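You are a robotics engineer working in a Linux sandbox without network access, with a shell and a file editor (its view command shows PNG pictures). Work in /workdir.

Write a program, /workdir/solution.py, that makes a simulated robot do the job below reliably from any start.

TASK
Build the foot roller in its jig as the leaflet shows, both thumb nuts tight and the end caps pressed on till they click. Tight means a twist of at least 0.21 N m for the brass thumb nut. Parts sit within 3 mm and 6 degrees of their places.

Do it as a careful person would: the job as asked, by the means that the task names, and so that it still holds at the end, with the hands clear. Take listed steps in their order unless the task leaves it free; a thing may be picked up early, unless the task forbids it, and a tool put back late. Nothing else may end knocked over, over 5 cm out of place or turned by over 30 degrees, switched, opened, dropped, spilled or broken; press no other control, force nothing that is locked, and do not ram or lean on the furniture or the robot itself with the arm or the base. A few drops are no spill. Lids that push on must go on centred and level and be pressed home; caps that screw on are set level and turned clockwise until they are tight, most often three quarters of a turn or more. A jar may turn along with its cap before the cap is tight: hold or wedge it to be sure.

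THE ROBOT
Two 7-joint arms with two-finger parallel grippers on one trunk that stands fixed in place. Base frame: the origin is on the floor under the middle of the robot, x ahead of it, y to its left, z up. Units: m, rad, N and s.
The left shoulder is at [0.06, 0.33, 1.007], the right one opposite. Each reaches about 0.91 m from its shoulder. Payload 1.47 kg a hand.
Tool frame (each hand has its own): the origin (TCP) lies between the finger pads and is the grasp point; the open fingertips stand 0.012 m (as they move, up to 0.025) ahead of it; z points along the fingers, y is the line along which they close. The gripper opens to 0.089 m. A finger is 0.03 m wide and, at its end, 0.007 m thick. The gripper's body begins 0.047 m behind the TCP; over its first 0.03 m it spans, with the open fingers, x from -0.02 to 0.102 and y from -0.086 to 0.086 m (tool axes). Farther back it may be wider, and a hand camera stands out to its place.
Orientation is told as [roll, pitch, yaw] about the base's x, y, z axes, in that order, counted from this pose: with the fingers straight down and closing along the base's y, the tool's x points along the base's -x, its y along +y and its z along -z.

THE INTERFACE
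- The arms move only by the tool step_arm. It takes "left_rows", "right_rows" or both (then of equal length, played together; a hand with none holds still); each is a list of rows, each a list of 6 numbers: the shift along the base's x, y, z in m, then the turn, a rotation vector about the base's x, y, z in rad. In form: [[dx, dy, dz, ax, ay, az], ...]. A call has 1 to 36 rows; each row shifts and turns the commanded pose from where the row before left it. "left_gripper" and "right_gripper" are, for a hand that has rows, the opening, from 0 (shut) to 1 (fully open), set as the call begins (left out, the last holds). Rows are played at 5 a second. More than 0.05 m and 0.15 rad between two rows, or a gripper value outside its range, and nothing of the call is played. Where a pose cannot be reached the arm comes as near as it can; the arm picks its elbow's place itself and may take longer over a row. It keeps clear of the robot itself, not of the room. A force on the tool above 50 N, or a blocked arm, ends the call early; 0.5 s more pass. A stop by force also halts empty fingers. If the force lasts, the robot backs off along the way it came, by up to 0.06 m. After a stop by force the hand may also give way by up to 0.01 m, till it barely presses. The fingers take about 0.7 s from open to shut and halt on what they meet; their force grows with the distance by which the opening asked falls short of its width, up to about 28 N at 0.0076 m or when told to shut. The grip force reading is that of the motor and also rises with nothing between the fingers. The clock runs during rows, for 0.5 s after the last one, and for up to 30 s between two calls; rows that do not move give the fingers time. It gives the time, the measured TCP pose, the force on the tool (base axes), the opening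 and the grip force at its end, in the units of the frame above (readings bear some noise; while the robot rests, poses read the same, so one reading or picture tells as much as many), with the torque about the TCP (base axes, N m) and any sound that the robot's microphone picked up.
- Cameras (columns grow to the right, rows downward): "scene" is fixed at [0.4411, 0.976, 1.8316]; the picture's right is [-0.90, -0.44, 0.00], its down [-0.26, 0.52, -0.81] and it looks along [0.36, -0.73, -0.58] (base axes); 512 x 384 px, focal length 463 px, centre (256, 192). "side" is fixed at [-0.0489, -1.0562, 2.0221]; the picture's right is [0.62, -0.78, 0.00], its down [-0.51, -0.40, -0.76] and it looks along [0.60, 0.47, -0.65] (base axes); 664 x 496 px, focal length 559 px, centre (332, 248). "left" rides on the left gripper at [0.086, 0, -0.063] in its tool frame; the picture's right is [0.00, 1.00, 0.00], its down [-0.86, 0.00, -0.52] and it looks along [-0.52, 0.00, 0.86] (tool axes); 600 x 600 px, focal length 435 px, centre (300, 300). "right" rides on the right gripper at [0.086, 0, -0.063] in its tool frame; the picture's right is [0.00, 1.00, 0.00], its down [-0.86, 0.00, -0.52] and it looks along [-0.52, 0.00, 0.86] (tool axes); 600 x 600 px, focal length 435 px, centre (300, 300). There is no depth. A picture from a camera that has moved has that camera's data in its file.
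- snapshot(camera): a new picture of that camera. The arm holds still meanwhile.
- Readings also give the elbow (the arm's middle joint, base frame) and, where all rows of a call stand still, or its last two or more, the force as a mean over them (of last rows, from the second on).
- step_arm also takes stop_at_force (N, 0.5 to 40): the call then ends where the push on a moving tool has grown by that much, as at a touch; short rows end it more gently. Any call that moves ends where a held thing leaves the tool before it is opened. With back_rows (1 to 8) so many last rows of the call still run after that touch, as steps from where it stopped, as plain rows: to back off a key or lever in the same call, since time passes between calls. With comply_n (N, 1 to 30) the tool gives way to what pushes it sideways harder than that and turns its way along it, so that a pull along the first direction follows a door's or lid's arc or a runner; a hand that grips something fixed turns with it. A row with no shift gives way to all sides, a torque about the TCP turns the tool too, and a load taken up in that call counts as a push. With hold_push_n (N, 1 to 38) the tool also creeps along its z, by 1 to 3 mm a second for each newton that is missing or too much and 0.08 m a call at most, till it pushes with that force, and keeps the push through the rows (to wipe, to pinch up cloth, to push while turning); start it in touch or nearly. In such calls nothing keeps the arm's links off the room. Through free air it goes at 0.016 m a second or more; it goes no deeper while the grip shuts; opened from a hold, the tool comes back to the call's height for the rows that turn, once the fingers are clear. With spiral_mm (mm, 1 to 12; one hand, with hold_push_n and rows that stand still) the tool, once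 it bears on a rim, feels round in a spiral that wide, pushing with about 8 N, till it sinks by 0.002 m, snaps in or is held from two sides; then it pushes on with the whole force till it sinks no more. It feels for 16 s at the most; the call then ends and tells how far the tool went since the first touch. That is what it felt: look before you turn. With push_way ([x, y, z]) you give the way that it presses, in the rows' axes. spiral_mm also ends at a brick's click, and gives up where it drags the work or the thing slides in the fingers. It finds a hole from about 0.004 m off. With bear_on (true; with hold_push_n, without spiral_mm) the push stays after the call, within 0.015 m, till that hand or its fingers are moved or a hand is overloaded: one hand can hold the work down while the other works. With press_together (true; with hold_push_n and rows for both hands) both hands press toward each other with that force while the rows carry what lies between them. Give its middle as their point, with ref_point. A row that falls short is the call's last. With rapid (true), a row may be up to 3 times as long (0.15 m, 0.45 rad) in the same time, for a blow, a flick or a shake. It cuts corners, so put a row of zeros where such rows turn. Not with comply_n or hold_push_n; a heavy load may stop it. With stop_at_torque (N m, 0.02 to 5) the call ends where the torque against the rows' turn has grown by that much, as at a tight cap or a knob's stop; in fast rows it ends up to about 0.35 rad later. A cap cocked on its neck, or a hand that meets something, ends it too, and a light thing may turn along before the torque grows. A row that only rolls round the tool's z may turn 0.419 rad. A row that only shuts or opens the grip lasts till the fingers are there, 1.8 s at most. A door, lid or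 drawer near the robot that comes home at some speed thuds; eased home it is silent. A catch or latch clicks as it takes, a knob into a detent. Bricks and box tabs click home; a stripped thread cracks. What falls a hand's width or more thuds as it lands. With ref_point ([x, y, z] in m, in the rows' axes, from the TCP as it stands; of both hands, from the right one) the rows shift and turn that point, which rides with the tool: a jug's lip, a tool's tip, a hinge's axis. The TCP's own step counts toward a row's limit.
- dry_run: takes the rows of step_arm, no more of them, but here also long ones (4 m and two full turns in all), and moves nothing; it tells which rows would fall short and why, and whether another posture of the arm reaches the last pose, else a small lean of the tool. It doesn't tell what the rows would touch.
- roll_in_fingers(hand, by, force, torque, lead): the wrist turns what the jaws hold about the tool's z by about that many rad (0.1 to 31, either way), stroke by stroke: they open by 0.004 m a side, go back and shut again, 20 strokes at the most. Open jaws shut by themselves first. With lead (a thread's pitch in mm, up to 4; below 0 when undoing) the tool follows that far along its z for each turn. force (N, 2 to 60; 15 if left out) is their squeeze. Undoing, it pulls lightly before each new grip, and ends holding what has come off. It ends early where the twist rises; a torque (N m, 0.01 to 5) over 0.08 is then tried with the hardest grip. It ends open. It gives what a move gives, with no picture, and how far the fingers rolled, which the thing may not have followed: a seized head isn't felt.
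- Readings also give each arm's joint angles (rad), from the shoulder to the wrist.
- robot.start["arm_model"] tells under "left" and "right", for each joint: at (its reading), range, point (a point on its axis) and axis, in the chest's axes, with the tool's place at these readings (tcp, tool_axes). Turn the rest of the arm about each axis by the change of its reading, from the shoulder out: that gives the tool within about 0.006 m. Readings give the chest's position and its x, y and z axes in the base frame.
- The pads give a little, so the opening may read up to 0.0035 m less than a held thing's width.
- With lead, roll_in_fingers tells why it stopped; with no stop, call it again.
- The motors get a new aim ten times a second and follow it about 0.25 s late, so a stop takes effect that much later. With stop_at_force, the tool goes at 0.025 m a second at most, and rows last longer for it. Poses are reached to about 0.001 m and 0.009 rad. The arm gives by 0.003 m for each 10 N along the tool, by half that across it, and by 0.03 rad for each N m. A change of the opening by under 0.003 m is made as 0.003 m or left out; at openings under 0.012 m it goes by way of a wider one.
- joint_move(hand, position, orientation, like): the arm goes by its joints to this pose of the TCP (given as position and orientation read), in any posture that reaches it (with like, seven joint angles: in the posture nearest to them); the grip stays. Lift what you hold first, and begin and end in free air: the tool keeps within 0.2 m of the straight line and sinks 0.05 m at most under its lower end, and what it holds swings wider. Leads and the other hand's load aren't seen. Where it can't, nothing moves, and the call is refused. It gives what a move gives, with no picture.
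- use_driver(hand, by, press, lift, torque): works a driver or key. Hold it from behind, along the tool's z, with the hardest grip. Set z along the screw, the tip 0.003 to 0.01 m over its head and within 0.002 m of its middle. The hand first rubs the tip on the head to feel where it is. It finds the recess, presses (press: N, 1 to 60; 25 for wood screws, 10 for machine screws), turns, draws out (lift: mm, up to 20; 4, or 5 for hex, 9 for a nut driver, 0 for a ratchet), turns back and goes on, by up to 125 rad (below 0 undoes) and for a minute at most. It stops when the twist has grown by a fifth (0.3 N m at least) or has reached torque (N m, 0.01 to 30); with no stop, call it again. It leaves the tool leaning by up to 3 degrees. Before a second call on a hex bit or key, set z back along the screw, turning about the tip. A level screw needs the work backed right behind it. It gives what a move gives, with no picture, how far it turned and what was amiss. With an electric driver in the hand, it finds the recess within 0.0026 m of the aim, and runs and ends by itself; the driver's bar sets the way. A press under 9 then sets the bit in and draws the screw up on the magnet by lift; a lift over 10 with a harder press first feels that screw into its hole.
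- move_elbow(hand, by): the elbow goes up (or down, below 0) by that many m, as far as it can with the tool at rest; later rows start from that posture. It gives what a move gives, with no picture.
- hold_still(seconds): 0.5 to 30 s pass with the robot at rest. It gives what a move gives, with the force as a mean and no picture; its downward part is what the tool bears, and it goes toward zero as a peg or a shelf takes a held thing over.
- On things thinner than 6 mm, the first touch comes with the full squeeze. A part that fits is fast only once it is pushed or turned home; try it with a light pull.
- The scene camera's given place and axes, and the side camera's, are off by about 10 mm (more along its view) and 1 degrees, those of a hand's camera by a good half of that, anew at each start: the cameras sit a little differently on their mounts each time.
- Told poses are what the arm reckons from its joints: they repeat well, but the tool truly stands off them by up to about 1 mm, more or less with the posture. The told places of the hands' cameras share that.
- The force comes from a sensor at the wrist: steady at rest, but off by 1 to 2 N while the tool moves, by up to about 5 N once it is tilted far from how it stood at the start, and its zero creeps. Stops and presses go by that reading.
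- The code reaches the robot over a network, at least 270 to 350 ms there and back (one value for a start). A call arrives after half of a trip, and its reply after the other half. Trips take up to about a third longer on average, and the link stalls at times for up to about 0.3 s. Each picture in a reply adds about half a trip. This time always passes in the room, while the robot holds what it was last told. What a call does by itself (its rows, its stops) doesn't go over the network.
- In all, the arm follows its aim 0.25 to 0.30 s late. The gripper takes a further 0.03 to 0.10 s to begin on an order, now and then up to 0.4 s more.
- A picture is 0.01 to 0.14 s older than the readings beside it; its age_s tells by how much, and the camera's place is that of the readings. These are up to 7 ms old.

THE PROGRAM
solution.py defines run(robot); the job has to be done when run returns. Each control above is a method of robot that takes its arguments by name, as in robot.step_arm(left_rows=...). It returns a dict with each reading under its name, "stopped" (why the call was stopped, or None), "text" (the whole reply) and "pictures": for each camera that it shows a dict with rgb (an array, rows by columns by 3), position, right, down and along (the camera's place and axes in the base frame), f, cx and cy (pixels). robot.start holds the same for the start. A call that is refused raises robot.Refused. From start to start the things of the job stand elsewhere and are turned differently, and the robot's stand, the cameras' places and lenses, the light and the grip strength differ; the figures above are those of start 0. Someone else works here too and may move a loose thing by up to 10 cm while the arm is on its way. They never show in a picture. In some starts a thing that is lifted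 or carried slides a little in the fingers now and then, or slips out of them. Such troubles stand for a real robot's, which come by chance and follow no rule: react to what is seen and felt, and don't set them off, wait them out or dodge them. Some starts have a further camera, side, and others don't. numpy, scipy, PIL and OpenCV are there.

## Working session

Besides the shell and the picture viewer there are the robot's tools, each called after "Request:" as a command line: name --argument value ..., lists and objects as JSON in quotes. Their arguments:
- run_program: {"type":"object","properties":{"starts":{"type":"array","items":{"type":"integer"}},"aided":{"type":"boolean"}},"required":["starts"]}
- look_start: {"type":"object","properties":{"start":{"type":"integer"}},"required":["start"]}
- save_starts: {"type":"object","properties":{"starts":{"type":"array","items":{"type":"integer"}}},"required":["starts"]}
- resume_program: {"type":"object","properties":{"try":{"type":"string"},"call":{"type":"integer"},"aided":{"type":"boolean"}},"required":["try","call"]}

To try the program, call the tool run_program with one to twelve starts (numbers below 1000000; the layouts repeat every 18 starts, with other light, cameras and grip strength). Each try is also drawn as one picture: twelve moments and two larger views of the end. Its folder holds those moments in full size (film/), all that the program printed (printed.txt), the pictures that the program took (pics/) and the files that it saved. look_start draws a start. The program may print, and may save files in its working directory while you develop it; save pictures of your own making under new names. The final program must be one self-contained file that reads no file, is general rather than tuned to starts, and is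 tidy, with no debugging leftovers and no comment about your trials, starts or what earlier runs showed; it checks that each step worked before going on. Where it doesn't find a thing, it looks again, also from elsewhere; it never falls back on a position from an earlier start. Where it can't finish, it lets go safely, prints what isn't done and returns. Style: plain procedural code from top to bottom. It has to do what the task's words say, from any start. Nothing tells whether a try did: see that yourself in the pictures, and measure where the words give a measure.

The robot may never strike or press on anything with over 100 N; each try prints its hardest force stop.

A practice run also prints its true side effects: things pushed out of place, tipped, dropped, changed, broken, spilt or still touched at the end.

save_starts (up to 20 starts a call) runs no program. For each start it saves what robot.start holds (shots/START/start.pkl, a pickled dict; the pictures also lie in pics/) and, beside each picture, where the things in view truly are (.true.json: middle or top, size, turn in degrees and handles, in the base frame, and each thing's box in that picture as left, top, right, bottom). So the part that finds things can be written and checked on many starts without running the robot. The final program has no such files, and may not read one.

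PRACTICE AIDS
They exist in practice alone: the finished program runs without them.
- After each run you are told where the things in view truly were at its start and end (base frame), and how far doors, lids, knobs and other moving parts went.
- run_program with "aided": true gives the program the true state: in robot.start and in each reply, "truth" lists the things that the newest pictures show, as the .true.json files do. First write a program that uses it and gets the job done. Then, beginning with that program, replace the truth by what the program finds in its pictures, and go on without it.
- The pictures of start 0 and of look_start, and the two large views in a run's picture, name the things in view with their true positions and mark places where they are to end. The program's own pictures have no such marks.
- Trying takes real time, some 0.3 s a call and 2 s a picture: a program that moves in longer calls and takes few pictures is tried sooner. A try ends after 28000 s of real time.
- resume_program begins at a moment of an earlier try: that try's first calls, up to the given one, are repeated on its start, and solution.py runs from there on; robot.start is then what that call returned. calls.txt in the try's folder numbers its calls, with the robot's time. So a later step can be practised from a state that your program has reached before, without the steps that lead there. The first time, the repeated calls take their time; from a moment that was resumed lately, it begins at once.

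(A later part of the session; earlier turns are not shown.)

```bash
cd /workdir && cat src/b_cam.py src/c_col.py src/d_see.py
```

```text
# ---------------------------------------------------------------- hand cameras

def project(camera, focal, points):
    seen = (points - camera[:3, 3]) @ camera[:3, :3]
    return seen[..., :2] / np.maximum(seen[..., 2:], 1e-3) * focal + 299.5


def sample(image, pixels):
    return map_coordinates(image, [pixels[..., 1], pixels[..., 0]], order=1, mode="nearest")


def steps_along(image, pixels, normals, reach):
    """Offsets along each normal, and how steeply the image rises there."""
    offsets = np.arange(-reach - 3, reach + 3.1, 0.5)
    profiles = sample(image, pixels[:, None] + offsets[:, None] * normals[:, None])
    return offsets[6:-6], 2 * gaussian_filter1d(profiles, 2, axis=1, order=1)[:, 6:-6]


def peaks(offsets, scores):
    """Where each row of scores is highest, to a fraction of a step, and how high."""
    best = np.clip(scores.argmax(1), 1, len(offsets) - 2)
    before, top, after = (scores[np.arange(len(scores)), best + k] for k in (-1, 0, 1))
    fraction = np.clip(0.5 * (before - after) / np.minimum(before - 2 * top + after, -1e-9), -1, 1)
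    return offsets[best] + 0.5 * fraction, top


def finger_outline():
    """Points on the outline of the open fingers, and a step along it from each (tool frame)."""
    lines = [((0.0157, 0.0035, -0.0027), (0.0157, 0.0065, -0.0027), 8),
             ((0.0157, 0.0068, -0.004), (0.0157, 0.0068, -0.015), 16),
             ((0.0074, 0.0140, -0.023), (0.0074, 0.0140, -0.034), 16),
             ((-0.011, 0, -0.0015), (0.011, 0, -0.0015), 24),
             ((-0.0147, 0, -0.030), (-0.0147, 0, -0.007), 24)]
    points = np.vstack([np.linspace(a, b, n) for a, b, n in lines])
    points += [0, FULL_OPENING / 2, fingertip_z(FULL_OPENING)]
    steps = np.vstack([np.tile(unit(np.subtract(b, a)), (n, 1)) for a, b, n in lines]) * 1e-4
    return np.vstack([points, points * [1, -1, 1]]), np.vstack([steps, steps * [-1, 1, -1]])


def calibrate(pictures):
    """From pictures of the table past the open fingers: the camera's true mount and the table's colour."""
    colours = np.vstack([p["rgb"][::4, ::4].reshape(-1, 3) for p in pictures]).astype(float)
    greenness = (2 * colours[:, 1] - colours[:, 0] - colours[:, 2]) / (colours.sum(1) + 150)
    low, high = np.percentile(greenness, [60, 92])
    table = np.median(colours[(greenness >= low) & (greenness <= high)], axis=0)

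    grey = np.percentile([p["rgb"].mean(2) for p in pictures], 65, axis=0) / table.mean()
    grey, focal = np.minimum(grey, 0.8), pictures[0]["f"]
    points, steps = finger_outline()

    def mount(error):
        return pose(CAMERA_AT + CAMERA_AXES @ error[:3], CAMERA_AXES @ turn(error[3:6]))

    def outline(error):
        pixels = project(mount(error), focal, points)
        along = unit(project(mount(error), focal, points + steps) - pixels)
        return pixels, along[:, ::-1] * [1, -1]

    def contrast(error):
        pixels, normals = outline(error)
        return np.mean(sample(grey, pixels + 5 * normals) - sample(grey, pixels - 5 * normals))

    lateral = np.arange(-0.012, 0.0121, 0.0015)
    error = max((np.array([x, y, z, 0, 0, 0, 0.3]) for x in lateral for y in lateral
                 for z in np.arange(-0.024, 0.025, 0.004)), key=contrast)
    for reach in (10, 6, 3, 2, 2):
        pixels, normals = outline(error)
        offsets, strength = peaks(*steps_along(grey, pixels, normals, reach))
        edges = pixels + offsets[:, None] * normals
        good = (strength > 0.03) & (pixels.min(1) > 6) & (pixels.max(1) < 593)

        def misfit(trial):
            apart = ((project(mount(trial), focal, points) - edges) * normals).sum(1) + trial[6]
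            return np.r_[apart[good], trial[3:6] / 0.004, trial[6] / 0.5]

        error = least_squares(misfit, error, loss="soft_l1", f_scale=reach / 10, x_scale="jac").x
    return mount(error), table, np.mean(np.abs(misfit(error)) < 0.7) * good.mean()



# Shades of each material, dark to bright, as multiples of the table's colour.
PALETTE = {
    "table": [(0.45, 0.47, 0.45), (1.0, 1.0, 1.0), (1.16, 1.16, 1.17)],
    "white": [(0.85, 0.72, 0.78), (1.17, 0.99, 1.08), (1.93, 1.6, 1.8)],
    "black": [(0.03, 0.03, 0.03), (0.17, 0.14, 0.18), (0.43, 0.38, 0.45), (0.72, 0.62, 0.72)],
    "ribbed": [(0.8, 0.53, 0.34), (1.26, 0.88, 0.73), (1.51, 1.1, 0.96), (1.96, 1.44, 1.31), (2.0, 1.55, 1.52), (1.22, 0.93, 0.89)],
    "studded": [(0.22, 0.12, 0.03), (0.4, 0.21, 0.08), (0.54, 0.32, 0.22), (0.73, 0.48, 0.45), (1.08, 0.76, 0.74)],
    "jade": [(0.08, 0.26, 0.13), (0.4, 0.68, 0.51), (0.71, 1.03, 0.86), (1.1, 1.38, 1.26)],
    "brass": [(0.61, 0.4, 0.06), (0.77, 0.51, 0.12), (1.07, 0.73, 0.31), (1.47, 1.04, 0.66), (2.1, 1.43, 0.85)],
}
MATERIALS = list(PALETTE)


def material_lookup(table):
    """For each colour, in steps of four grey levels, the material that it is nearest to."""
    def tone(rgb):
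        logs = np.log(rgb + 15)
        return np.c_[logs[:, 0] - logs[:, 1], logs[:, 2] - logs[:, 1], 0.25 * logs[:, 1]]

    lines = [np.vstack([np.linspace(a, b, 30) for a, b in zip(line, line[1:])]) for line in PALETTE.values()]
    labels = np.repeat(np.arange(len(lines), dtype=np.uint8), [len(line) for line in lines])
    shades = np.minimum(np.vstack(lines) * table, 255)
    distinct = (labels == MATERIALS.index("white")) | (shades.min(1) < 215)
    colours = np.indices((64, 64, 64)).reshape(3, -1).T * 4 + 1.5
    return labels[distinct][cKDTree(tone(shades[distinct])).query(tone(colours))[1]].reshape(64, 64, 64)


def hand_boxes(opening):
    """One half (y >= 0) of the hand as boxes in the tool frame: low corners, high corners."""
    pad, tip = opening / 2, fingertip_z(opening)
    boxes = np.array([[(-0.0150, pad, tip - 0.038), (0.0160, pad + 0.007, tip)],
                      [(-0.0085, pad, tip - 0.040), (0.0085, pad + 0.014, tip - 0.018)],
                      [(-0.0130, pad - 0.006, -0.047), (0.0130, pad + 0.034, tip - 0.036)],
                      [(-0.0200, 0, -0.080), (0.0400, 0.080, -0.047)],
                      [(0, 0, -0.120), (0.1100, 0.050, -0.047)],
                      [(-0.0450, 0, -0.300), (0.0450, 0.050, -0.075)]])
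    return boxes[:, 0], boxes[:, 1]


def corners(low, high):
    """The eight corners of each box."""
    return np.where(np.indices((2, 2, 2)).reshape(3, -1).T, high[:, None], low[:, None])


def make_view(hand, picture, opening):
    """A picture with its true camera pose and each pixel's material (-1 where a finger hides it)."""
    mount, lookup = state[hand]["mount"], state[hand]["lookup"]
    told = pose(picture["position"], np.c_[picture["right"], picture["down"], picture["along"]])
    smooth = cv2.GaussianBlur(picture["rgb"], (0, 0), 0.8)
    material = lookup[tuple(np.moveaxis(smooth // 4, 2, 0))].astype(np.int8)
    for box in corners(*hand_boxes(opening))[:3]:
        for side in (1, -1):
            pixels = project(mount, picture["f"], box * [1, side, 1])
            cv2.fillConvexPoly(material, cv2.convexHull(np.round(pixels).astype(np.int32)), -1)
    contrast = np.sqrt(sum((slope ** 2).sum(2) for slope in np.gradient(smooth.astype(np.float32), axis=(0, 1))))
    return {"camera": told @ np.linalg.inv(pose(CAMERA_AT, CAMERA_AXES)) @ mount, "focal": picture["f"],
            "material": material, "contrast": contrast, "light": np.log(smooth.mean(2) + 20)}


def made_of(material, *names):
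    return np.isin(material, [MATERIALS.index(name) for name in names]).astype(np.uint8)


def disc(radius):
    return cv2.getStructuringElement(cv2.MORPH_ELLIPSE, (2 * radius + 1, 2 * radius + 1))


# ---------------------------------------------------------------- finding things on the table

def plan_view(view, z):
    """The view's materials laid out on a level plane, a millimetre to a cell (-1 where unseen)."""
    camera, focal = view["camera"], view["focal"]
    cell_to_ray = np.c_[[0, 0.001, 0], [0.001, 0, 0], np.r_[MAP_CORNER, z] - camera[:3, 3]]
    lens = np.array([[focal, 0, 299.5], [0, focal, 299.5], [0, 0, 1]])
    return cv2.warpPerspective(view["material"].astype(np.int16), lens @ camera[:3, :3].T @ cell_to_ray,
                               MAP_SHAPE[::-1], flags=cv2.INTER_NEAREST | cv2.WARP_INVERSE_MAP, borderValue=-1)


def patches(mask, least=1, most=np.inf):
    """The places (x, y) of the cells of each connected patch of a map."""
    count, labels, boxes, _ = cv2.connectedComponentsWithStats(mask.astype(np.uint8))
    return [MAP_CORNER + 0.001 * (np.argwhere(labels[top:top + rows, left:left + columns] == k) + [top, left])
            for k, (left, top, columns, rows, area) in enumerate(boxes) if k and least <= area <= most]


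def cell(places):
    """Index of the map cells at these places."""
    index = np.round((np.asarray(places)[..., :2] - MAP_CORNER) * 1000).astype(int)
    return tuple(np.moveaxis(np.clip(index, 0, np.array(MAP_SHAPE) - 1), -1, 0))


def fill(grid, places, value):
    """Sets the cells of a map within the hull of these places."""
    cv2.fillConvexPoly(grid, cv2.convexHull(np.stack(cell(places)[::-1], 1).astype(np.int32)), value)


def middle_and_extent(places):
    """A patch's middle, length, width and the heading of its length."""
    middle, (length, width), degrees = cv2.minAreaRect(places.astype(np.float32))
    return np.array(middle), max(length, width), min(length, width), np.radians(degrees + 90 * (width > length))


def find_jig(view):
    """Rough pose of the wooden base on the dark plate, or None."""
    plan = plan_view(view, BASE_Z)
    wood = cv2.morphologyEx(made_of(plan, "ribbed"), cv2.MORPH_OPEN, disc(2))
    for places in patches(cv2.morphologyEx(wood, cv2.MORPH_CLOSE, disc(6)), 6000):
        middle, length, width, heading = middle_and_extent(places)
        jig = pose(np.r_[middle, 0], turn(UP * (heading % np.pi)))
        border = [[x, y, 0] for x in np.linspace(-0.1, 0.1, 21) for y in (-0.042, 0.042)]
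        if 0.19 < length < 0.26 and width < 0.08 and made_of(plan, "black")[cell(apply(jig, border))].mean() > 0.4:
            return jig
    return None


def extend_maps(view):
    """Notes what the view shows of the table, the trays and the leaflet that stands behind the jig."""
    plan = plan_view(view, TRAY_Z)
    green = patches(cv2.erode(made_of(plan, "table"), disc(5)), 8000)
    if green:
        fill(state["table"], np.vstack(green + patches(state["table"])), 1)
    for places in patches(cv2.morphologyEx(made_of(plan, "white"), cv2.MORPH_OPEN, disc(2)), 800):
        if state["table"][cell(places)].any() and places[:, 0].max() > state["jig"][0, 3] + 0.17:
            fill(state["leaflet"], places, 1)
        elif state["table"][cell(places)].mean() > 0.5:
            fill(state["tray"], places, 1)


def jig_solids():
    """Corner points of the jig's plate, its blocks, the base, the rods and each part that is built in."""
    halves = np.array([[0.131, 0.052], [0.12, 0.04], [0.109, 0.027]])
    boxes = corners(np.c_[-halves, np.full(3, TABLE_Z)], np.c_[halves, [PLATE_Z, BASE_Z, BASE_Z]])
    rods = [np.vstack([ring(radius, BASE_Z), ring(radius, top)]) + [x, 0, 0]
            for x, tip in zip(ROD_OFFSETS, TIP_Z) for radius, top in ((0.0045, SHOULDER_Z), (0.003, tip))]
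    built = [apply(seat(*entry), outer_points(entry[0])) for entry in state["built"]]
    return [apply(state["jig"], points) for points in list(boxes) + rods] + built


def seat(kind, rod, z):
    """The pose of a part on a rod (the bar: on all of them) with its middle at that height."""
    return state["jig"] @ pose([0 if kind == "bar" else ROD_OFFSETS[rod], 0, z])


def masked(view, solids):
    """The view with the material -2 wherever these solids show."""
    material = view["material"].copy()
    for points in solids:
        pixels = np.clip(project(view["camera"], view["focal"], points), -9999, 9999)
        cv2.fillConvexPoly(material, cv2.convexHull(pixels.astype(np.int32)), -2)
    return dict(view, material=material)


def distance_inside(mask):
    return cv2.distanceTransform(mask.astype(np.uint8), cv2.DIST_L2, 5) / 1000


def find_parts(view):
    """Loose parts in a view as (kind, rough pose). A black cap cannot be told from the jig's plate."""
    wanted = state["table"] & ~cv2.dilate(state["leaflet"], disc(5))
    found = []
    for kind, (radius, half_height) in SIZE.items():
        plan = plan_view(masked(view, jig_solids()[0 if kind == "cap" else 2:]), TRAY_Z + 1.15 * half_height)
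        margin = distance_inside(plan != -1 if kind in ROLLERS else plan >= 0)
        mask = cv2.morphologyEx(made_of(plan, *MADE_OF[kind]), cv2.MORPH_OPEN, disc(1))
        mask = cv2.morphologyEx(mask, cv2.MORPH_CLOSE, disc(8 if kind == "bar" else 3))
        for hole in patches(1 - mask, most=300):
            mask[cell(hole)] = 1
        depth, ground = distance_inside(mask), made_of(plan, "table", "white")
        least, most = HALF_WIDTH_SEEN[kind]
        for core in patches(depth > 0.75 * least, 4, 9000):
            middle, length, _, heading = middle_and_extent(core)
            if ((0.16 < length < 0.22 if kind == "bar" else length < 2.2 * radius)
                    and least < depth[cell(core)].max() < most and wanted[cell(middle)]
                    and margin[cell(core)].min() > 0.75 * least + 0.004
                    and ground[cell(middle + ring(1.5 * radius, 0)[:, :2])].mean() > 0.3
                    and all(np.linalg.norm(middle - other[:2, 3]) > 0.02 for _, other in found)):
                found.append((kind, pose(np.r_[middle, TRAY_Z + half_height], turn(UP * heading))))
    return found


def update_loose_parts(view):
    """Brings the list of loose parts up to date with what a view shows."""
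    found = find_parts(view)
    margin = distance_inside(plan_view(masked(view, jig_solids()), TRAY_Z + 0.01) >= 0)
    for kind, frame in state["loose"]:
        hidden = margin[cell(apply(frame, outer_points(kind)))].min() < 0.022
        if hidden and all(np.linalg.norm(frame[:2, 3] - other[:2, 3]) > 0.022 for _, other in found):
            found.append((kind, frame))
    state["loose"] = found
```

```bash
cd /workdir && cat src/e_fit.py src/f_plan.py src/z_dev.py
```

```text
# ---------------------------------------------------------------- measuring a part

def outer_points(kind):
    """Points whose hull is the part's outline; z is a round part's axis, +x the bar's squarer end."""
    if kind != "bar":
        return np.vstack([ring(radius, z) for radius, z in PROFILE[kind]])
    return np.vstack([ring(radius - inset, z) + [end * (0.1075 - radius), side * (0.025 - radius), 0]
                      for end, radius in BAR_CORNERS for side in (1, -1) for inset, z in BAR_EDGE])


def in_sight(view, pixels):
    return map_coordinates(view["material"], pixels.T[::-1], order=0, cval=-1) >= 0


def outline_points(kind, frame, view):
    """Evenly spread points of the part (its own frame) on its outline in the view, with outward normals."""
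    points = outer_points(kind)
    pixels = project(view["camera"], view["focal"], apply(frame, points))
    order = cv2.convexHull(pixels.astype(np.float32), returnPoints=False).ravel()
    points, steps = points[np.r_[order, order[0]]], np.diff(pixels[np.r_[order, order[0]]], axis=0)
    travelled = np.r_[0, np.cumsum(np.linalg.norm(steps, axis=1))]
    wanted = np.linspace(0, travelled[-1], 160 if kind == "bar" else 72, endpoint=False)
    spread = np.stack([np.interp(wanted, travelled, column) for column in points.T], 1)
    return spread, unit(steps[np.searchsorted(travelled, wanted, "right") - 1])[:, ::-1] * [1, -1]


def hole_points(kind, frame, view):
    """Points round the holes that face the camera, with outward normals."""
    facing = unit(view["camera"][:3, 3] - frame[:3, 3]) @ frame[:3, 2]
    if kind not in HOLE or abs(facing) < 0.6:
        return np.zeros((0, 3)), np.zeros((0, 2))
    rim = ring(*HOLE[kind]) * [1, 1, np.sign(facing)]
    rings = np.array([rim + [x, 0, 0] for x in (ROD_OFFSETS if kind == "bar" else [0])])
    pixels = project(view["camera"], view["focal"], apply(frame, rings))
    return rings.reshape(-1, 3), unit(pixels - pixels.mean(1, keepdims=True)).reshape(-1, 2)


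def outside_of(kind, view):
    """An image that rises from a part to what is behind it. A cap mirrors the table's colour, but stays darker."""
    other = cv2.GaussianBlur(1.0 - made_of(view["material"], *MADE_OF[kind]), (0, 0), 1.0 if kind == "nut" else 2.5)
    return 0.4 * other + 0.8 * view["light"] if kind == "cap" else other


def bore_evidence(kind, frame, view):
    """Above zero if a nut or cap shows a dark bore in its foot, below zero if it shows one in its closed top."""
    facing = unit(view["camera"][:3, 3] - frame[:3, 3]) @ frame[:3, 2]
    rings = np.array([ring(radius, np.sign(facing) * SIZE[kind][1]) for radius in (0.002, 0.0053)])
    inner, outer = np.median(sample(view["light"], project(view["camera"], view["focal"], apply(frame, rings))), axis=1)
    return -np.sign(facing) * np.clip(outer - inner - 0.1, 0, 0.2) * (abs(facing) > 0.3)


def find_edges(kind, frame, view, outside, reach):
    """The part's visible outline and hole points, their normals, the edges near them, and which were found."""
    results = []
    scale = view["focal"] / np.linalg.norm(view["camera"][:3, 3] - frame[:3, 3])
    for features, image, least in ((outline_points, outside, 0.05), (hole_points, view["light"], 0.02)):
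        points, normals = features(kind, frame, view)
        pixels = project(view["camera"], view["focal"], apply(frame, points))
        offsets, rise = steps_along(image, pixels, normals, max(3, round(reach * scale)))
        contrast = sample(view["contrast"], pixels[:, None] + offsets[:, None] * normals[:, None])
        offsets, _ = peaks(offsets, rise * contrast * (1 - 0.5 * (offsets / offsets[-1]) ** 2))
        edges = pixels + offsets[:, None] * normals
        found = (rise.max(1) > least) & in_sight(view, edges + 3 * normals)
        visible = in_sight(view, pixels + 3 * normals)
        results.append([column[visible] for column in (points, normals / scale, edges, found)])
    return [np.concatenate(columns) for columns in zip(*results)]


def measure(kind, guess, views, spread, axes=np.eye(3), reach=0.009):
    """Fits a part's pose to views; spread says how far the guess may be off (3 shifts, 3 turns, in these axes).

    Returns the pose and the share of its visible outline that lies on edges.
    """
    outsides = [outside_of(kind, view) for view in views]

    def moved(change):
        shift, rotation = (change * spread).reshape(2, 3) @ axes.T
        return pose(guess[:3, 3] + shift, turn(rotation) @ guess[:3, :3])

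    def gaps(change):
        frame = moved(change)
        return np.concatenate([((project(view["camera"], view["focal"], apply(frame, points)) - edges) * normals).sum(1)[found]
                               for view, (points, normals, edges, found) in zip(views, seen)])

    change = np.zeros(6)
    for within in (reach, reach, reach / 2, 0.003, 0.003, 0.0025):
        seen = [find_edges(kind, moved(change), view, outside, within) for view, outside in zip(views, outsides)]
        change = robust_step(gaps, change, within / 3)
    change = robust_step(gaps, change, 0.0003)
    visible = sum(len(points) for points, _, _, _ in seen)
    return moved(change), np.exp(-(gaps(change) / 0.0015) ** 2).sum() / max(visible, 30 * len(views))


def measure_rods(view, rods, within):
    """Fits the frame to the shiny tips of these rods and notes its pose. Returns whether they were seen."""
    guess, spread = state["jig"], np.array([0.003, 0.003, 0.0004, 0.005])
    tips = np.array([[[ROD_OFFSETS[rod], 0, TIP_Z[rod]]] for rod in rods])
    rims = np.array([ring(TIP_RADII[rod], 0, 24) for rod in rods])

    def moved(change):
        return pose(guess[:3, 3] * [1, 1, 0] + change[:3] * spread[:3], turn(UP * change[3] * spread[3]) @ guess[:3, :3])

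    def pixels_at(change, size, shifts=0):
        return project(view["camera"], view["focal"], apply(moved(change), tips + size * rims) + shifts)

    shifts = np.mgrid[-within:within:0.0005, -within:within:0.0005, 0:1].reshape(3, -1, 1, 1).transpose(1, 2, 3, 0)
    starts = [np.array([0, 0, 0, yaw]) for yaw in ([0] if len(rods) == 1 else np.arange(-6, 6.1, 1.5))]
    shine = np.array([np.percentile(sample(view["light"], pixels_at(start, 0.6, shifts))
                                    - sample(view["light"], pixels_at(start, 1.4, shifts)), 25, axis=-1) for start in starts])
    total = np.sqrt(np.maximum(shine, 0)).sum(2)
    start, shift = np.unravel_index(total.argmax(), total.shape)
    bright = shine[start, shift] > 0.04
    if bright.sum() < (len(rods) + 1) // 2:
        return False
    tips, rims = tips[bright], rims[bright]
    change = starts[start] + np.r_[shifts[shift, 0, 0] / spread[:3], 0]
    for reach in (2, 1.5):
        pixels = pixels_at(change, 1).reshape(-1, 2)
        normals = unit(pixels_at(change, 1.2).reshape(-1, 2) - pixels)
        offsets, rise = steps_along(view["light"], pixels, normals, reach)
        edges = pixels + peaks(offsets, -rise)[0][:, None] * normals
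        change = robust_step(lambda trial: ((pixels_at(trial, 1).reshape(-1, 2) - edges) * normals).sum(1), change, 2.0)
    state["jig"] = moved(change)
    return True


# ---------------------------------------------------------------- choosing grips

def shoulder(hand):
    return np.array(state["reading"]["chest position"]) + [0.06, 0.33 * SIDE[hand], 0]


def bearing(hand, places):
    """The heading from the shoulder to a place."""
    apart = places - shoulder(hand)
    return np.arctan2(apart[..., 1], apart[..., 0])


def wrist_spin(hand, tools):
    """How far the camera's side of the hand is turned from facing away from the shoulder."""
    spin = np.arctan2(tools[..., 0, 1], -tools[..., 1, 1]) - bearing(hand, tools[..., :3, 3])
    return (spin + np.pi) % (2 * np.pi) - np.pi


def stretch(hand, tools):
    """Distance from shoulder to wrist joint; that joint sits 0.247 m behind the TCP and 0.076 m aside."""
    apart = shoulder(hand) - tools[..., :3, 3] + 0.247 * tools[..., :3, 2]
    along = (apart * tools[..., :3, 2]).sum(-1)
    return np.hypot(along, np.sqrt((apart ** 2).sum(-1) - along ** 2) - 0.076)


def strain(hand, tools):
    """How awkward poses are for an arm; infinite where it cannot take them or lift out of them."""
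    reach = np.maximum(stretch(hand, tools), stretch(hand, pose(0.05 * UP) @ tools))
    spin, down = wrist_spin(hand, tools), -tools[..., 2, 2]
    wrist = tools[..., :3, 3] - 0.247 * tools[..., :3, 2]
    possible = ((reach < LONGEST_STRETCH) & (np.abs(spin) + 0.7 * np.arccos(np.clip(down, -1, 1)) < 2.7) & (wrist[..., 0] > 0.25)
                & (wrist[..., 2] - 0.076 * np.sqrt(np.maximum(1 - down ** 2, 0)) > 0.855))
    for failed in state[hand]["failed"]:
        possible &= ((np.linalg.norm(tools[..., :2, 3] - failed[:2, 3], axis=-1) > 0.1)
                     | (np.linalg.norm(tools[..., :3, :3] - failed[:3, :3], axis=(-2, -1)) > 0.45))
    return np.where(possible, (np.maximum(reach - 0.58, 0) / 0.04) ** 2 + 0.4 * spin ** 2, np.inf)


def height_maps(without=None):
    """How high things stand on the table, widened by a narrow and by a generous margin."""
    heights = np.where(state["tray"], TRAY_Z, TABLE_Z).astype(np.float32)
    loose = [apply(frame, outer_points(kind)) for kind, frame in state["loose"] if frame is not without]
    for points in sorted(jig_solids() + loose, key=lambda points: points[:, 2].max()):
        fill(heights, points, points[:, 2].max())
    heights = np.maximum(heights, TABLE_Z + np.minimum(0.006 * cv2.distanceTransform(state["leaflet"], cv2.DIST_L2, 5), 0.35))
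    return cv2.dilate(heights, disc(4)), cv2.dilate(heights, disc(10))


def hand_points(kind, spare):
    """Points all through the room that the hand takes up as it opens by spare round a part."""
    (low, high), (wide_low, wide_high) = hand_boxes(2 * SIZE[kind][0]), hand_boxes(2 * SIZE[kind][0] + spare)
    half = np.vstack([np.stack(np.meshgrid(*[np.linspace(a, b, int((b - a) / 0.012) + 2) for a, b in zip(*box)]), -1).reshape(-1, 3)
                      for box in zip(np.minimum(low, wide_low), np.maximum(high, wide_high))])
    return np.vstack([half, half * [1, -1, 1]])


def headroom(points, tools, heights):
    """For each pose of the hand, how far these points of it stay above the things on the table."""
    placed = points @ tools[:, :3, :3].transpose(0, 2, 1) + tools[:, None, :3, 3]
    return (placed[..., 2] - heights[cell(placed)]).min(1)


def crowding(kind, tools, heights, spare):
    """A cost for each pose of a hand that opens by spare round a part; infinite where it meets something."""
    touches, is_close = (headroom(hand_points(kind, spare), tools, grid) < 0.0012 for grid in heights)
    return np.where(touches, np.inf, 1.5 * is_close)


def grip(kind, axes, bite, gap=None, along=0.0):
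    """A part's pose in the tool frame when gripped with these tool axes.

    Its axis crosses the pads at bite behind the fingertips, and the fingers end at gap above its foot.
    """
    width = 2 * SIZE[kind][0]
    place = [along, 0, 0] - axes[:, 2] * (fingertip_z(width) - bite)
    if gap is not None:
        pad = corners(*hand_boxes(width))[0]
        place[2] = gap - SIZE[kind][1] - (np.vstack([pad, pad * [1, -1, 1]]) @ axes[2]).min()
    return np.linalg.inv(pose(place, axes))


def grips(kind):
    """All the grips for a kind of part, and a cost for each."""
    if kind == "bar":
        choices = [(grip(kind, turn([roll, 0, 0]) @ lean(heading, tilt), 0.012, 0.0025, along),
                    3 * (tilt - 0.4) ** 2 + 15 * abs(along) + 40 * abs(roll))
                   for heading in (0, np.pi) for tilt in (-0.3, 0, 0.2, 0.4, 0.6, 0.8)
                   for along in (0, 0.046, -0.046) for roll in (0, 0.2, -0.2)]
    else:
        gap, least_bite = (0.01, 0.006) if kind in ROLLERS else (0.0025, 0.004)
        choices = [(grip(kind, lean(0, tilt), bite, gap), 4 * (abs(tilt) - 0.55) ** 2 + 2 * (tilt < 0) + extra)
                   for tilt in (0.4, 0.55, 0.7, 0.85, 0.95, 1.1, 1.22, 1.4, -0.65, -0.85, -1.05)
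                   for bite, extra in ((np.clip(0.015 / abs(np.tan(tilt)), least_bite, 0.02), 0), (least_bite, 2))]
        choices.append((grip(kind, lean(0, np.pi / 2), 0.006), 2))
        if kind in ROLLERS:
            choices.append((grip(kind, turn([np.pi / 2, 0, 0]), 0.008), 2))
        else:
            choices += [(held @ UPSIDE_DOWN, cost) for held, cost in choices]
    return np.array([held for held, _ in choices]), np.array([cost for _, cost in choices])


def alike(kind, frame):
    """The poses in which a part looks and works the same as in this one."""
    if kind == "bar":
        return frame[None]
    x, y, z = frame[:3, 2]
    level = pose(frame[:3, 3], turn(UP * np.arctan2(y, x)) @ turn([0, np.arctan2(np.hypot(x, y), z), 0]))
    return np.array([level @ pose(np.zeros(3), turn(UP * spin) @ turn([flip, 0, 0]))
                     for flip in ((0, np.pi) if kind in ROLLERS else (0,)) for spin in np.arange(24) * np.pi / 12])


def hand_poses(hand, kind, frame, helds, heights, spare):
    """For each grip, the poses of the hand with the part at frame, and their costs."""
    tools = alike(kind, frame)[None] @ np.linalg.inv(helds)[:, None]
    costs = strain(hand, tools)
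    for row_tools, row_costs in zip(tools, costs):
        possible = np.isfinite(row_costs)
        row_costs[possible] += crowding(kind, row_tools[possible], heights, spare)
    return tools, costs


def best_pose(hand, kind, frame, held, heights, spare, near=None):
    """The best pose of the hand with the part at frame, turned little from near if given; None without one."""
    (tools,), (costs,) = hand_poses(hand, kind, frame, held[None], heights, spare)
    if near is not None:
        costs += 20 * np.linalg.norm(tools[:, :3, :3] - near[:3, :3], axis=(1, 2))
    return tools[costs.argmin()] if np.isfinite(costs.min()) else None


def resting(kind, place, axes):
    """The pose of a part that rests with these axes on the table, a tray or the jig's plate."""
    ground = TRAY_Z if state["tray"][cell(place)] else TABLE_Z
    return pose(np.r_[place[:2], ground - (outer_points(kind) @ axes[2]).min()], axes)


def resting_places(kind, heights):
    """Poses in which a part can be laid down on the free table in front of the jig."""
    headings = [turn(UP * angle) for angle in np.arange(6 if kind in ROLLERS else 12) * np.pi / 6]
    places = []
    for axes in headings if kind == "bar" else [np.eye(3)] + [heading @ turn([0, np.pi / 2, 0]) for heading in headings]:
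        frames = [resting(kind, state["jig"][:2, 3] + offset, axes) for offset in RESTING_OFFSETS]
        outlines = [cell(apply(frame, outer_points(kind))) for frame in frames]
        places += [frame for frame, at in zip(frames, outlines)
                   if state["table"][at].all() and heights[1][at].max() < TABLE_Z + 0.001][:2]
    return places


def plan_move(kind, frame, goal):
    """The hand and grip to take a part with, and where to lay it down if it takes two grips to the goal."""
    helds, ease = grips(kind)
    heights = height_maps(frame)

    def costs_at(place, spare):
        return np.array([hand_poses(hand, kind, place, helds, heights, spare)[1].min(1) for hand in SIDE])

    start, end = costs_at(frame, PICK_SPARE) + ease, costs_at(goal, PLACE_SPARE)
    askew, camera_below, from_below = np.abs(helds[:, 1, 2]) > 0.1, helds[:, 0, 2] < -0.35, helds[:, 2, 2] > -0.1
    end[:, askew | camera_below | from_below] = np.inf
    options = [(start + end, None)]
    if (start + end).min() > 8 and start.min() < np.inf:
        for place in resting_places(kind, heights):
            between = costs_at(place, PICK_SPARE)
            onward = (between + ease + end).min() + 4
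            options.append((start + between + onward, place))
            if kind in ("nut", "cap") and onward < np.inf:
                above = shifted(place, 0.012 * UP)
                options.append((start + costs_at(above, PLACE_SPARE) + onward + 5, above))
    costs, place = min(options, key=lambda option: option[0].min())
    hand, choice = np.unravel_index(costs.argmin(), costs.shape)
    return (list(SIDE)[hand], helds[choice], place) if np.isfinite(costs.min()) else None


# ================================================================ dev logging
import time as _time, pickle as _pickle, traceback as _tb
np.set_printoptions(precision=4, suppress=True, linewidth=250)
_LOG = open("log.txt", "w", buffering=1)
_D = {"depth": 0, "truth": None, "npic": 0, "rec": []}
def _f(x):
    if isinstance(x, np.ndarray) and x.shape == (4, 4):
        return "P(%.4f %.4f %.4f|z %.2f %.2f %.2f|x %.2f %.2f %.2f)" % (*x[:3, 3], *x[:3, 2], *x[:3, 0])
    if isinstance(x, dict): return "{v%s}" % x.get("n", "")
    if isinstance(x, (list, tuple)): return "(" + ",".join(_f(y) for y in x[:4]) + ")"
    if isinstance(x, np.ndarray): return str(x) if x.size < 8 else "arr"
    if isinstance(x, float): return "%.4g" % x
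    return str(x)
def _log(*a): print("%6.1f" % state["reading"]["time_s"], "  " * _D["depth"] + " ".join(map(str, a)), file=_LOG)
def _wrap(name, enter=True):
    f = globals()[name]
    def g(*a, **k):
        if enter: _log(">", name, *map(_f, a))
        _D["depth"] += 1; t = _time.process_time()
        try: r = f(*a, **k)
        finally: _D["depth"] -= 1
        _log("<", name, *([] if enter else map(_f, a[:2])), "=", _f(r), *([_f(state["jig"]), "%.4f" % np.arctan2(state["jig"][1, 0], state["jig"][0, 0])] if name == "measure_rods" else []), *([] if enter else ["cpu %.1f" % (_time.process_time() - t)]))
        return r
    globals()[name] = g
for _n in "first_survey examine is_in_place pick_up lay_down inspect feel_down put_on bring build_in tighten final_twist press_cap".split(): _wrap(_n)
for _n in "measure_rods plan_move fit_loose_part fly carry".split(): _wrap(_n, False)
_cal0 = calibrate
def calibrate(p):
    r = _cal0(p); _log("calibrate", (r[0][:3, 3] - CAMERA_AT) * 1000, r[1], r[2]); return r
_m0 = measure
def measure(kind, guess, views, spread, axes=np.eye(3), reach=0.009):
    r = _m0(kind, guess, views, spread, axes, reach)
    d = (r[0][:3, 3] - guess[:3, 3]) @ axes * 1000
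    if len(views) == 1: _log("measure", kind, "v%s" % views[0]["n"], "d", d.round(2), "rot", (rotation_between(guess, r[0]) @ axes).round(3), "score %.2f" % r[1], _f(r[0]))
    _D["rec"].append(("measure", kind, guess, [v["n"] for v in views], spread, axes, reach, r)); return r
_mr0 = measure_rods
def measure_rods(view, rods, within):
    j = state["jig"]; r = _mr0(view, rods, within); _D["rec"].append(("rods", view["n"], list(rods), within, j, state["jig"], r)); return r
_tp0 = take_picture
def take_picture(hand):
    p = _tp0(hand); p["n"] = _D["npic"]; _D["npic"] += 1
    cv2.imwrite("p%03d.png" % p["n"], p["rgb"])
    _D["rec"].append(("pic", p["n"], hand, dict(p, rgb=None), float(read(hand, "width")), tool(hand), state.get("jig"), list(state["built"]), list(state["loose"]), _D["truth"]))
    if _D["truth"] and 0.01 < read(hand, "width") and read(hand, "gripper_force") > 10:
        t = min(_D["truth"], key=lambda t: np.linalg.norm(t["centre"] - tool(hand)[:3, 3]))
        _log("TRUE", t["name"], t["centre"], "tilt", t["tilt"], "in tool", apply(np.linalg.inv(tool(hand)), np.array(t["centre"])))
    return p
class _Robot:
    def __init__(s, r): s.r = r
    def __getattr__(s, n):
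        f = getattr(s.r, n)
        if n in ("start", "Refused"): return f
        def g(**a):
            try: r = f(**a)
            except Exception as e:
                _log("!! REFUSED", n, e); raise
            if n == "snapshot": _D["truth"] = r.get("truth")
            if n == "dry_run" and "every row" not in r["text"]: _log("!! dry_run", r["text"][:300].replace("\n", " / "))
            _D["call"] = (n, a); _D["ncall"] = _D.get("ncall", 0) + 1
            return r
        return g
_s0 = search
def search(kind, wanted):
    n = len(loose_parts(kind)); r = _s0(kind, wanted)
    if n < wanted: _log("< search", kind, wanted, "=", r, [_f(f)[:22] for f in loose_parts(kind)], "TRUE", [(t["name"][:4], t["centre"], t["tilt"]) for t in _D["truth"] or [] if kind in t["name"]])
    return r
_mv0 = make_view
def make_view(hand, picture, opening):
    return dict(_mv0(hand, picture, opening), n=picture["n"])
_n0 = note
def note(h, reply, target):
    r = _n0(h, reply, target); name, a = _D["call"]; s = state["reading"]
    KN = ('mean force', 'position', 'orientation', 'force', 'wrist_torque', 'width', 'gripper_force', 'joint angles', 'elbow')
    extra = [l for l in s['text'].split('\n') if not l.startswith(tuple(x + '_' + b + ':' for x in ('left', 'right') for b in KN) + ('chest', 'head pan', 'time_s', 'left joints', 'right joints', 'stopped'))]
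    _log(". #%d %s" % (_D["ncall"], h[0]), name[:5], len(a.get(h + "_rows", [])), "g%.4f" % (a[h + "_gripper"] * .089) if h + "_gripper" in a else "", "%.4f %.4f %.4f" % tuple(tool(h)[:3, 3]), "e(%.1f %.1f %.1f)" % tuple(1000 * (tool(h) - target)[:3, 3]), "F", s[h + "_force"], "Tz", s[h + "_wrist_torque"][2], "w", s[h + "_width"], s[h + "_gripper_force"],
         *([np.round(s[h + "_joint angles"], 1)] if name == "joint_move" or len(a.get(h + "_rows", [])) > 14 else []), "STOP " + reply["stopped"].split(";")[0][8:].replace("the force on the tool changed by as much as was asked", "force") if r else "", *["|| " + e for e in extra if e])
    return r
_run0 = run
def run(robot):
    try: _run0(_Robot(robot))
    except Exception: print(_tb.format_exc()[-900:])
    print("t=%.0f pics=%d" % (state["reading"]["time_s"], _D["npic"]))
    _pickle.dump((_D["rec"], {k: v for k, v in state.items() if k in ("left", "right", "table", "tray", "leaflet")}), open("rec.pkl", "wb"))
```

```bash
cd /workdir && cat tmp/win.sh && tmp/win.sh runs/019_start82 295 480 190 | head -90
```

```text
#!/bin/bash
# win.sh run t0 t1 [width]
awk -v a=$2 -v b=$3 '$1>=a && $1<=b' /workdir/runs/$1/log.txt | grep -v "^ *[0-9.]* *measure \(nut\|cap\|bar\) v.*score 0.[0-9]* P(0[-0-9. ]* 0.7[456][0-9]*|" | grep -v "< fly .*= True\|> examine\|< examine = P\|> put_on\|> inspect\|> pick_up\|< build_in\|> bring\|< bring\|< put_on\|< inspect = True\|< carry.*True" | { [ -n "$ALL" ] && cat || grep -v "^.\{7\} *\. #.*e(.*Tz [-0-9.]* w [0-9.]* [0-9.]* *\(\[.*\] *\)\?$"; } | sed 's/|x [-0-9. ]*)/)/g; s/cpu [0-9.]*//; s/  */ /g; s/ in row [0-9]* (\w* hand)//; s/ (([-0-9,.() ]*))$//' | cut -c1-${4:-170}awk: fatal: cannot open file `/workdir/runs/runs/019_start82/log.txt' for reading: No such file or directory
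```

```bash
cd /workdir && ALL=1 tmp/win.sh runs/019_start72 873 960 150 | head -70
```

```text
awk: fatal: cannot open file `/workdir/runs/runs/019_start72/log.txt' for reading: No such file or directory
```

```bash
cd /workdir && tmp/win.sh 019_start82 295 480 190 | head -70
```

```text
 301.1 < is_in_place = True
 301.1 > build_in jade 1 0.825
 301.1 < plan_move jade P(0.7385 0.2502 0.7680|z 0.00 0.00 1.00) = (left,P(-0.0083 0.0000 0.0175|z 0.52 -0.00 -0.85),None) 
 308.8 < fit_loose_part jade P(0.7445 0.2495 0.7680|z 0.00 0.00 1.00) = (P(0.7462 0.2526 0.7600|z -0.99 0.12 0.00),0.9037) 
 308.8 < plan_move jade P(0.7462 0.2526 0.7600|z -0.99 0.12 0.00) = (left,P(-0.0000 -0.0000 0.0180|z 1.00 -0.00 -0.00),P(0.5136 0.0010 0.7594|z -0.50 0.87 0.00)) 
 318.4 measure jade v39 d [0.81 0.02 0. ] rot [0. 0. 0.044] score 0.90 P(0.7471 0.2526 0.7600|z -1.00 0.08 0.00)
 326.0 TRUE jade roller [0.748, 0.253, 0.759] tilt 97 in tool [ 0.0007 -0.0001 0.0193]
 326.0 measure jade v40 d [ 0.54 -0.26 -0. ] rot [ 0. -0. -0.004] score 0.70 P(0.7478 0.2527 0.7600|z 1.00 -0.09 0.00)
 326.0 < pick_up = True
 326.0 > lay_down left jade P(0.5136 0.0010 0.7594|z -0.50 0.87 0.00)
 336.2 . #151 l step_ 29 0.5099 -0.0008 0.7785 e(0.5 -0.0 38.5) F [0.2, -0.2, -0.4] Tz -0.02 w 0.0396 27.8 [ 0.6 0.5 0.1 2. -0.5 0.6 0. ] STOP: force
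 337.5 < lay_down = None
 337.5 < plan_move jade P(0.5141 0.0009 0.7608|z 0.50 -0.87 0.00) = (right,P(-0.0077 0.0000 0.0188|z 0.81 -0.00 -0.58),None) 
 350.4 < fit_loose_part jade P(0.5183 0.0027 0.7680|z 0.00 0.00 1.00) = (P(0.5182 0.0061 0.7600|z -0.49 0.87 0.00),0.8949) 
 350.4 < plan_move jade P(0.5182 0.0061 0.7600|z -0.49 0.87 0.00) = (right,P(-0.0077 0.0000 0.0188|z 0.81 -0.00 -0.58),None) 
 359.4 measure jade v43 d [ 0.48 -0.23 -0. ] rot [ 0. 0. -0.001] score 0.72 P(0.5186 0.0058 0.7600|z -0.49 0.87 0.00)
 366.8 TRUE jade roller [0.519, 0.005, 0.759] tilt 97 in tool [-0.0076 -0.0002 0.0201]
 366.8 measure jade v44 d [-1.16 1.26 -0.01] rot [ 0. -0. -0.157] score 0.69 P(0.5176 0.0070 0.7600|z -0.34 0.94 -0.00)
 366.8 < pick_up = True
 375.1 TRUE jade roller [0.659, -0.054, 0.956] tilt 168 in tool [-0.0084 -0.0006 0.0207]
 375.1 < measure_rods {v45} (0,1,2,3) = True P(0.6799 0.0003 0.0008|z 0.00 0.00 1.00) 1.5735 
 375.1 measure jade v45 d [0. 0. 0.] rot [ 0. -0. 0.] score 0.65 P(0.6584 -0.0549 0.9594|z -0.00 -0.00 1.00)
 375.1 measure jade v45 d [-0.99 0. 2.44] rot [0. 0.051 0. ] score 0.69 P(0.6592 -0.0537 0.9572|z -0.01 -0.05 1.00)
 375.1 > feel_down right jade P(0.6751 0.0132 0.9111|z 0.30 0.76 -0.57)
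 381.0 . #172 r step_ 26 0.6747 0.0123 0.9448 e(-0.4 -0.9 36.7) F [-0.4, -0.4, -0.1] Tz 0.02 w 0.0399 27.4 [-0.3 0.7 0.8 1.7 0.8 0.3 -1.8] STOP: force
 384.4 . #174 r step_ 20 0.6754 0.0132 0.9452 e(-0.9 0.0 37.1) F [-0.7, -0.5, 0.0] Tz -0.01 w 0.0399 27.4 [-0.3 0.7 0.8 1.7 0.8 0.3 -1.8] STOP: force
 387.7 . #176 r step_ 21 0.6756 0.0144 0.9454 e(-0.1 0.2 37.3) F [0.2, -0.2, -0.4] Tz -0.01 w 0.0399 27.8 [-0.2 0.7 0.8 1.7 0.8 0.3 -1.8] STOP: force
 391.4 . #178 r step_ 21 0.6748 0.0145 0.9437 e(0.3 0.3 35.6) F [0.2, -0.2, -0.7] Tz -0.01 w 0.0399 27.1 [-0.3 0.7 0.8 1.7 0.8 0.3 -1.8] STOP: force
 397.2 . #180 r step_ 20 0.6732 0.0137 0.9208 e(-0.7 0.5 12.7) F [-0.3, -0.5, 0.7] Tz -0.03 w 0.0399 27.5 [-0.3 0.7 0.8 1.7 0.8 0.3 -1.8] STOP: force
 400.6 . #182 r step_ 8 0.6733 0.0130 0.9206 e(-1.2 0.8 12.5) F [-0.9, -0.2, -0.1] Tz 0.02 w 0.0399 28.0 STOP: force
 403.8 . #184 r step_ 8 0.6746 0.0127 0.9220 e(-1.1 0.5 13.9) F [-1.2, 0.1, -0.2] Tz 0.0 w 0.0399 28.2 STOP: force
 405.4 < feel_down = False
 409.7 TRUE jade roller [0.659, -0.053, 0.955] tilt 171 in tool [-0.0083 -0.0008 0.0207]
 409.7 < measure_rods {v46} (0,1,2,3) = True P(0.6802 0.0006 0.0002|z 0.00 0.00 1.00) 1.5744 
 409.7 measure jade v46 d [0. 0. 0.] rot [ 0. -0. 0.] score 0.63 P(0.6586 -0.0539 0.9583|z 0.00 -0.00 1.00)
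 409.7 measure jade v46 d [0.38 0.02 0.9 ] rot [0. 0.096 0. ] score 0.70 P(0.6589 -0.0530 0.9581|z -0.02 -0.09 1.00)
 409.7 > feel_down right jade P(0.6753 0.0136 0.9106|z 0.30 0.76 -0.57)
 417.8 . #191 r step_ 26 0.6746 0.0136 0.9220 e(-0.8 0.0 14.4) F [-1.0, -0.4, -0.2] Tz 0.0 w 0.0399 27.8 [-0.3 0.7 0.8 1.7 0.8 0.3 -1.8] STOP: force
 421.3 . #193 r step_ 9 0.6757 0.0145 0.9219 e(-0.9 0.9 14.3) F [-1.4, 0.1, 0.0] Tz 0.02 w 0.0399 28.0 STOP: force
 424.7 . #195 r step_ 9 0.6750 0.0151 0.9225 e(-1.0 0.5 14.9) F [-1.2, 0.0, -0.1] Tz 0.0 w 0.0399 27.7 STOP: force
 428.1 . #197 r step_ 9 0.6744 0.0144 0.9213 e(-0.4 -0.2 13.7) F [-1.1, -1.1, -0.6] Tz -0.01 w 0.0399 27.8 STOP: force
 431.6 . #199 r step_ 9 0.6736 0.0140 0.9204 e(-0.6 0.4 12.8) F [-0.4, -0.7, 0.8] Tz -0.03 w 0.0399 27.6 STOP: force
 434.8 . #201 r step_ 8 0.6740 0.0137 0.9207 e(-0.8 1.2 13.1) F [-1.5, 0.8, 0.0] Tz -0.01 w 0.0399 27.5 STOP: force
 438.1 . #203 r step_ 9 0.6759 0.0128 0.9232 e(-0.1 0.3 15.6) F [-1.3, 0.0, 0.3] Tz 0.01 w 0.0399 27.4 STOP: force
 441.4 . #205 r step_ 10 0.6766 0.0152 0.9228 e(-0.7 0.6 15.2) F [-1.3, -0.2, 0.2] Tz 0.01 w 0.0399 27.3 STOP: force
 444.9 . #207 r step_ 10 0.6754 0.0153 0.9224 e(-0.0 -0.5 14.8) F [0.2, -1.0, -0.3] Tz 0.0 w 0.0399 27.4 STOP: force
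 448.4 . #209 r step_ 9 0.6740 0.0142 0.9206 e(0.5 -0.5 13.0) F [0.5, -0.6, 0.5] Tz -0.02 w 0.0399 27.2 STOP: force
 451.8 . #211 r step_ 9 0.6734 0.0135 0.9203 e(-0.0 1.0 12.7) F [0.0, -0.1, 0.6] Tz -0.03 w 0.0399 27.5 STOP: force
 454.9 . #213 r step_ 8 0.6752 0.0122 0.9229 e(-0.1 0.8 15.3) F [-1.5, 0.2, 0.1] Tz -0.01 w 0.0399 27.8 STOP: force
 458.2 . #215 r step_ 10 0.6763 0.0132 0.9229 e(-0.9 0.8 15.3) F [-1.4, 0.4, 0.7] Tz 0.01 w 0.0399 27.0 STOP: force
 459.8 < feel_down = False
 459.8 > lay_down right jade P(0.5182 0.0061 0.7600|z -0.49 0.87 0.00)
 470.5 . #220 r step_ 26 0.5095 0.0192 0.7723 e(0.6 0.7 32.3) F [0.1, 0.0, -0.2] Tz 0.03 w 0.0399 27.1 [ 1.2 0.7 -0.4 1.7 -0.5 0.9 -1. ] STOP: force
 471.9 < lay_down = None
 471.9 < plan_move jade P(0.5177 0.0063 0.7613|z -0.48 0.87 0.00) = (right,P(-0.0077 0.0000 0.0188|z 0.81 -0.00 -0.58),None) 
```

```bash
cd /workdir && ALL=1 tmp/win.sh 019_start72 873 935 150 | head -70
```

```text
 873.4 . #426 r joint 0 0.5593 -0.1988 0.9948 e(0.2 -0.0 -0.2) F [0.3, 0.1, 0.2] Tz 0.0 w 0.0584 0.1 [ 0.5 -0.2 -0.2 2.4 -1.1 0.2 1.2] 
 873.4 < is_in_place = True
 873.4 > build_in nut 0 0.916
 873.4 < plan_move nut P(0.6080 -0.3980 0.7585|z 0.00 0.00 1.00) = (right,P(-0.0094 0.0000 0.0201|z 0.52 -0.00 -0.85),None) 
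 876.2 . #428 r joint 0 0.5258 -0.3270 0.9924 e(-0.3 0.4 -0.9) F [-0.8, 0.2, 0.5] Tz 0.0 w 0.0584 0.2 [ 1.1 -0.7 -1. 2.4 -1.1 0.8 0.9] 
 878.5 . #429 r step_ 7 0.5265 -0.3277 0.8502 e(0.4 -0.3 0.2) F [-0.8, 0.2, 0.6] Tz 0.0 w 0.0584 0.1 
 881.6 . #431 r step_ 7 0.5257 -0.3275 0.9929 e(-0.9 -0.3 -0.3) F [-0.6, 0.3, 0.4] Tz 0.0 w 0.0584 0.1 
 885.1 . #432 r joint 0 0.5113 -0.4465 0.9930 e(0.0 -0.1 -0.2) F [-0.7, 0.0, 0.6] Tz 0.01 w 0.0584 0.2 [-1.1 -0.5 0.8 2.5 0.8 0.6 -0.7] 
 887.5 . #433 r step_ 7 0.5113 -0.4462 0.8503 e(0.0 0.2 0.3) F [-0.7, 0.2, 0.8] Tz 0.0 w 0.0584 0.1 
 887.5 < fit_loose_part nut P(0.6090 -0.3978 0.7585|z 0.00 0.00 1.00) = (P(0.6083 -0.3990 0.7585|z 0.00 -0.00 1.00),0.9626) 
 887.5 < plan_move nut P(0.6083 -0.3990 0.7585|z 0.00 -0.00 1.00) = (right,P(-0.0094 0.0000 0.0201|z 0.52 -0.00 -0.85),None) 
 890.3 . #435 r step_ 1 g0.0440 0.5111 -0.4468 0.8505 e(-0.1 0.0 0.4) F [-0.8, 0.2, 0.6] Tz 0.0 w 0.0444 0.1 
 892.6 . #436 r step_ 7 0.5112 -0.4469 0.9937 e(0.0 -0.1 0.4) F [-0.6, 0.2, 0.7] Tz -0.01 w 0.0444 0.0 
 894.8 . #437 r joint 0 0.6061 -0.3988 0.9935 e(0.3 -0.2 0.2) F [-1.0, 0.1, 0.9] Tz 0.01 w 0.0444 0.1 [-0.1 -0.1 0. 2.3 -0.1 0.4 0.1] 
 897.3 . #438 r step_ 8 0.6062 -0.3986 0.8310 e(0.4 -0.0 0.4) F [-0.5, 0.2, 0.6] Tz 0.0 w 0.0444 0.0 
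 899.2 . #440 r step_ 2 0.6047 -0.3987 0.8292 e(-0.4 0.0 0.7) F [-0.7, 0.2, 0.6] Tz 0.0 w 0.0444 0.0 
 902.7 . #441 r step_ 13 0.6051 -0.3987 0.7811 e(-0.0 0.0 0.6) F [-0.8, 0.1, 0.7] Tz 0.01 w 0.0444 0.1 
 904.0 . #442 r step_ 1 g0.0000 0.6050 -0.3985 0.7811 e(-0.1 0.2 0.6) F [-0.6, -0.1, 0.7] Tz 0.02 w 0.0276 27.7 
 904.0 TRUE brass thumb nut [0.608, -0.399, 0.758] tilt 0 in tool [-0.0096 -0.0002 0.0211]
 904.0 < pick_up = True
 910.4 . #445 r step_ 22 0.6496 -0.1507 0.9721 e(-0.0 0.3 0.3) F [0.3, 0.4, -0.7] Tz -0.04 w 0.0276 28.1 [ 0.2 0.2 0.1 2. -0.1 0.4 0.1] 
 910.4 TRUE brass thumb nut [0.652, -0.149, 0.949] tilt 0 in tool [-0.01 -0.0009 0.0209]
 910.4 < measure_rods {v110} (0,1,2,3) = True P(0.7300 -0.1996 0.0003|z 0.00 0.00 1.00) 1.5655 
 910.4 measure nut v110 d [-0. -0. -0.] rot [-0. 0. -0.] score 0.95 P(0.6522 -0.1499 0.9495|z 0.00 0.00 1.00)
 910.4 measure nut v110 d [ 0.64 -0.01 -0.63] rot [-0. -0.019 -0. ] score 0.96 P(0.6524 -0.1499 0.9504|z 0.02 0.01 1.00)
 910.4 > feel_down right nut P(0.7281 -0.1312 0.9389|z 0.50 0.14 -0.85)
 913.1 . #447 r step_ 6 0.7282 -0.1310 0.9563 e(0.1 0.2 0.5) F [0.7, 0.4, -0.7] Tz -0.01 w 0.0276 28.0 
 916.4 . #448 r step_ 17 0.7288 -0.1315 0.9423 e(0.7 -0.3 11.5) F [-0.3, 0.1, -0.9] Tz -0.03 w 0.0271 28.1 [ 0.2 0.5 0.1 1.7 -0.1 0.4 0.1] STOP: force
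 917.9 . #449 r step_ 3 0.7293 -0.1304 0.9460 e(0.0 0.8 0.7) F [0.3, 0.3, -1.0] Tz 0.0 w 0.0271 27.3 
 919.9 . #450 r step_ 10 0.7295 -0.1311 0.9422 e(0.2 0.1 11.4) F [0.1, 0.1, -0.9] Tz -0.02 w 0.0269 27.8 STOP: force
 921.5 . #451 r step_ 3 0.7285 -0.1303 0.9460 e(-0.2 -0.1 0.8) F [0.3, 0.4, -0.8] Tz -0.03 w 0.0269 28.2 
 923.6 . #452 r step_ 10 0.7286 -0.1315 0.9389 e(-0.1 -1.3 8.1) F [0.8, -2.0, 0.5] Tz -0.05 w 0.0269 28.3 STOP: force
 923.6 < feel_down = True
 925.0 . #453 r step_ 1 g0.0360 0.7284 -0.1300 0.9388 e(-0.3 0.2 -0.1) F [0.2, 0.6, 0.0] Tz -0.03 w 0.0361 0.1 
 925.0 > tighten right 0
 926.7 . #454 r step_ 4 0.7286 -0.1297 0.9935 e(-0.1 0.5 0.2) F [0.3, 0.3, -0.1] Tz -0.01 w 0.0361 0.0 
 928.9 . #455 r joint 0 0.7301 -0.1300 0.9932 e(0.2 0.5 -0.1) F [-1.5, -0.4, 1.1] Tz 0.08 w 0.0361 0.1 [ 0.6 0.6 -0.3 1.4 -0.3 0.9 1.1] 
 930.4 . #456 r step_ 3 0.7298 -0.1306 0.9620 e(-0.1 -0.1 -0.2) F [-1.9, -0.1, 1.3] Tz 0.09 w 0.0361 0.0 
 933.5 . #457 r step_ 11 0.7299 -0.1302 0.9326 e(-0.0 0.3 0.4) F [-1.8, -0.2, 1.3] Tz 0.08 w 0.0361 0.2 
```

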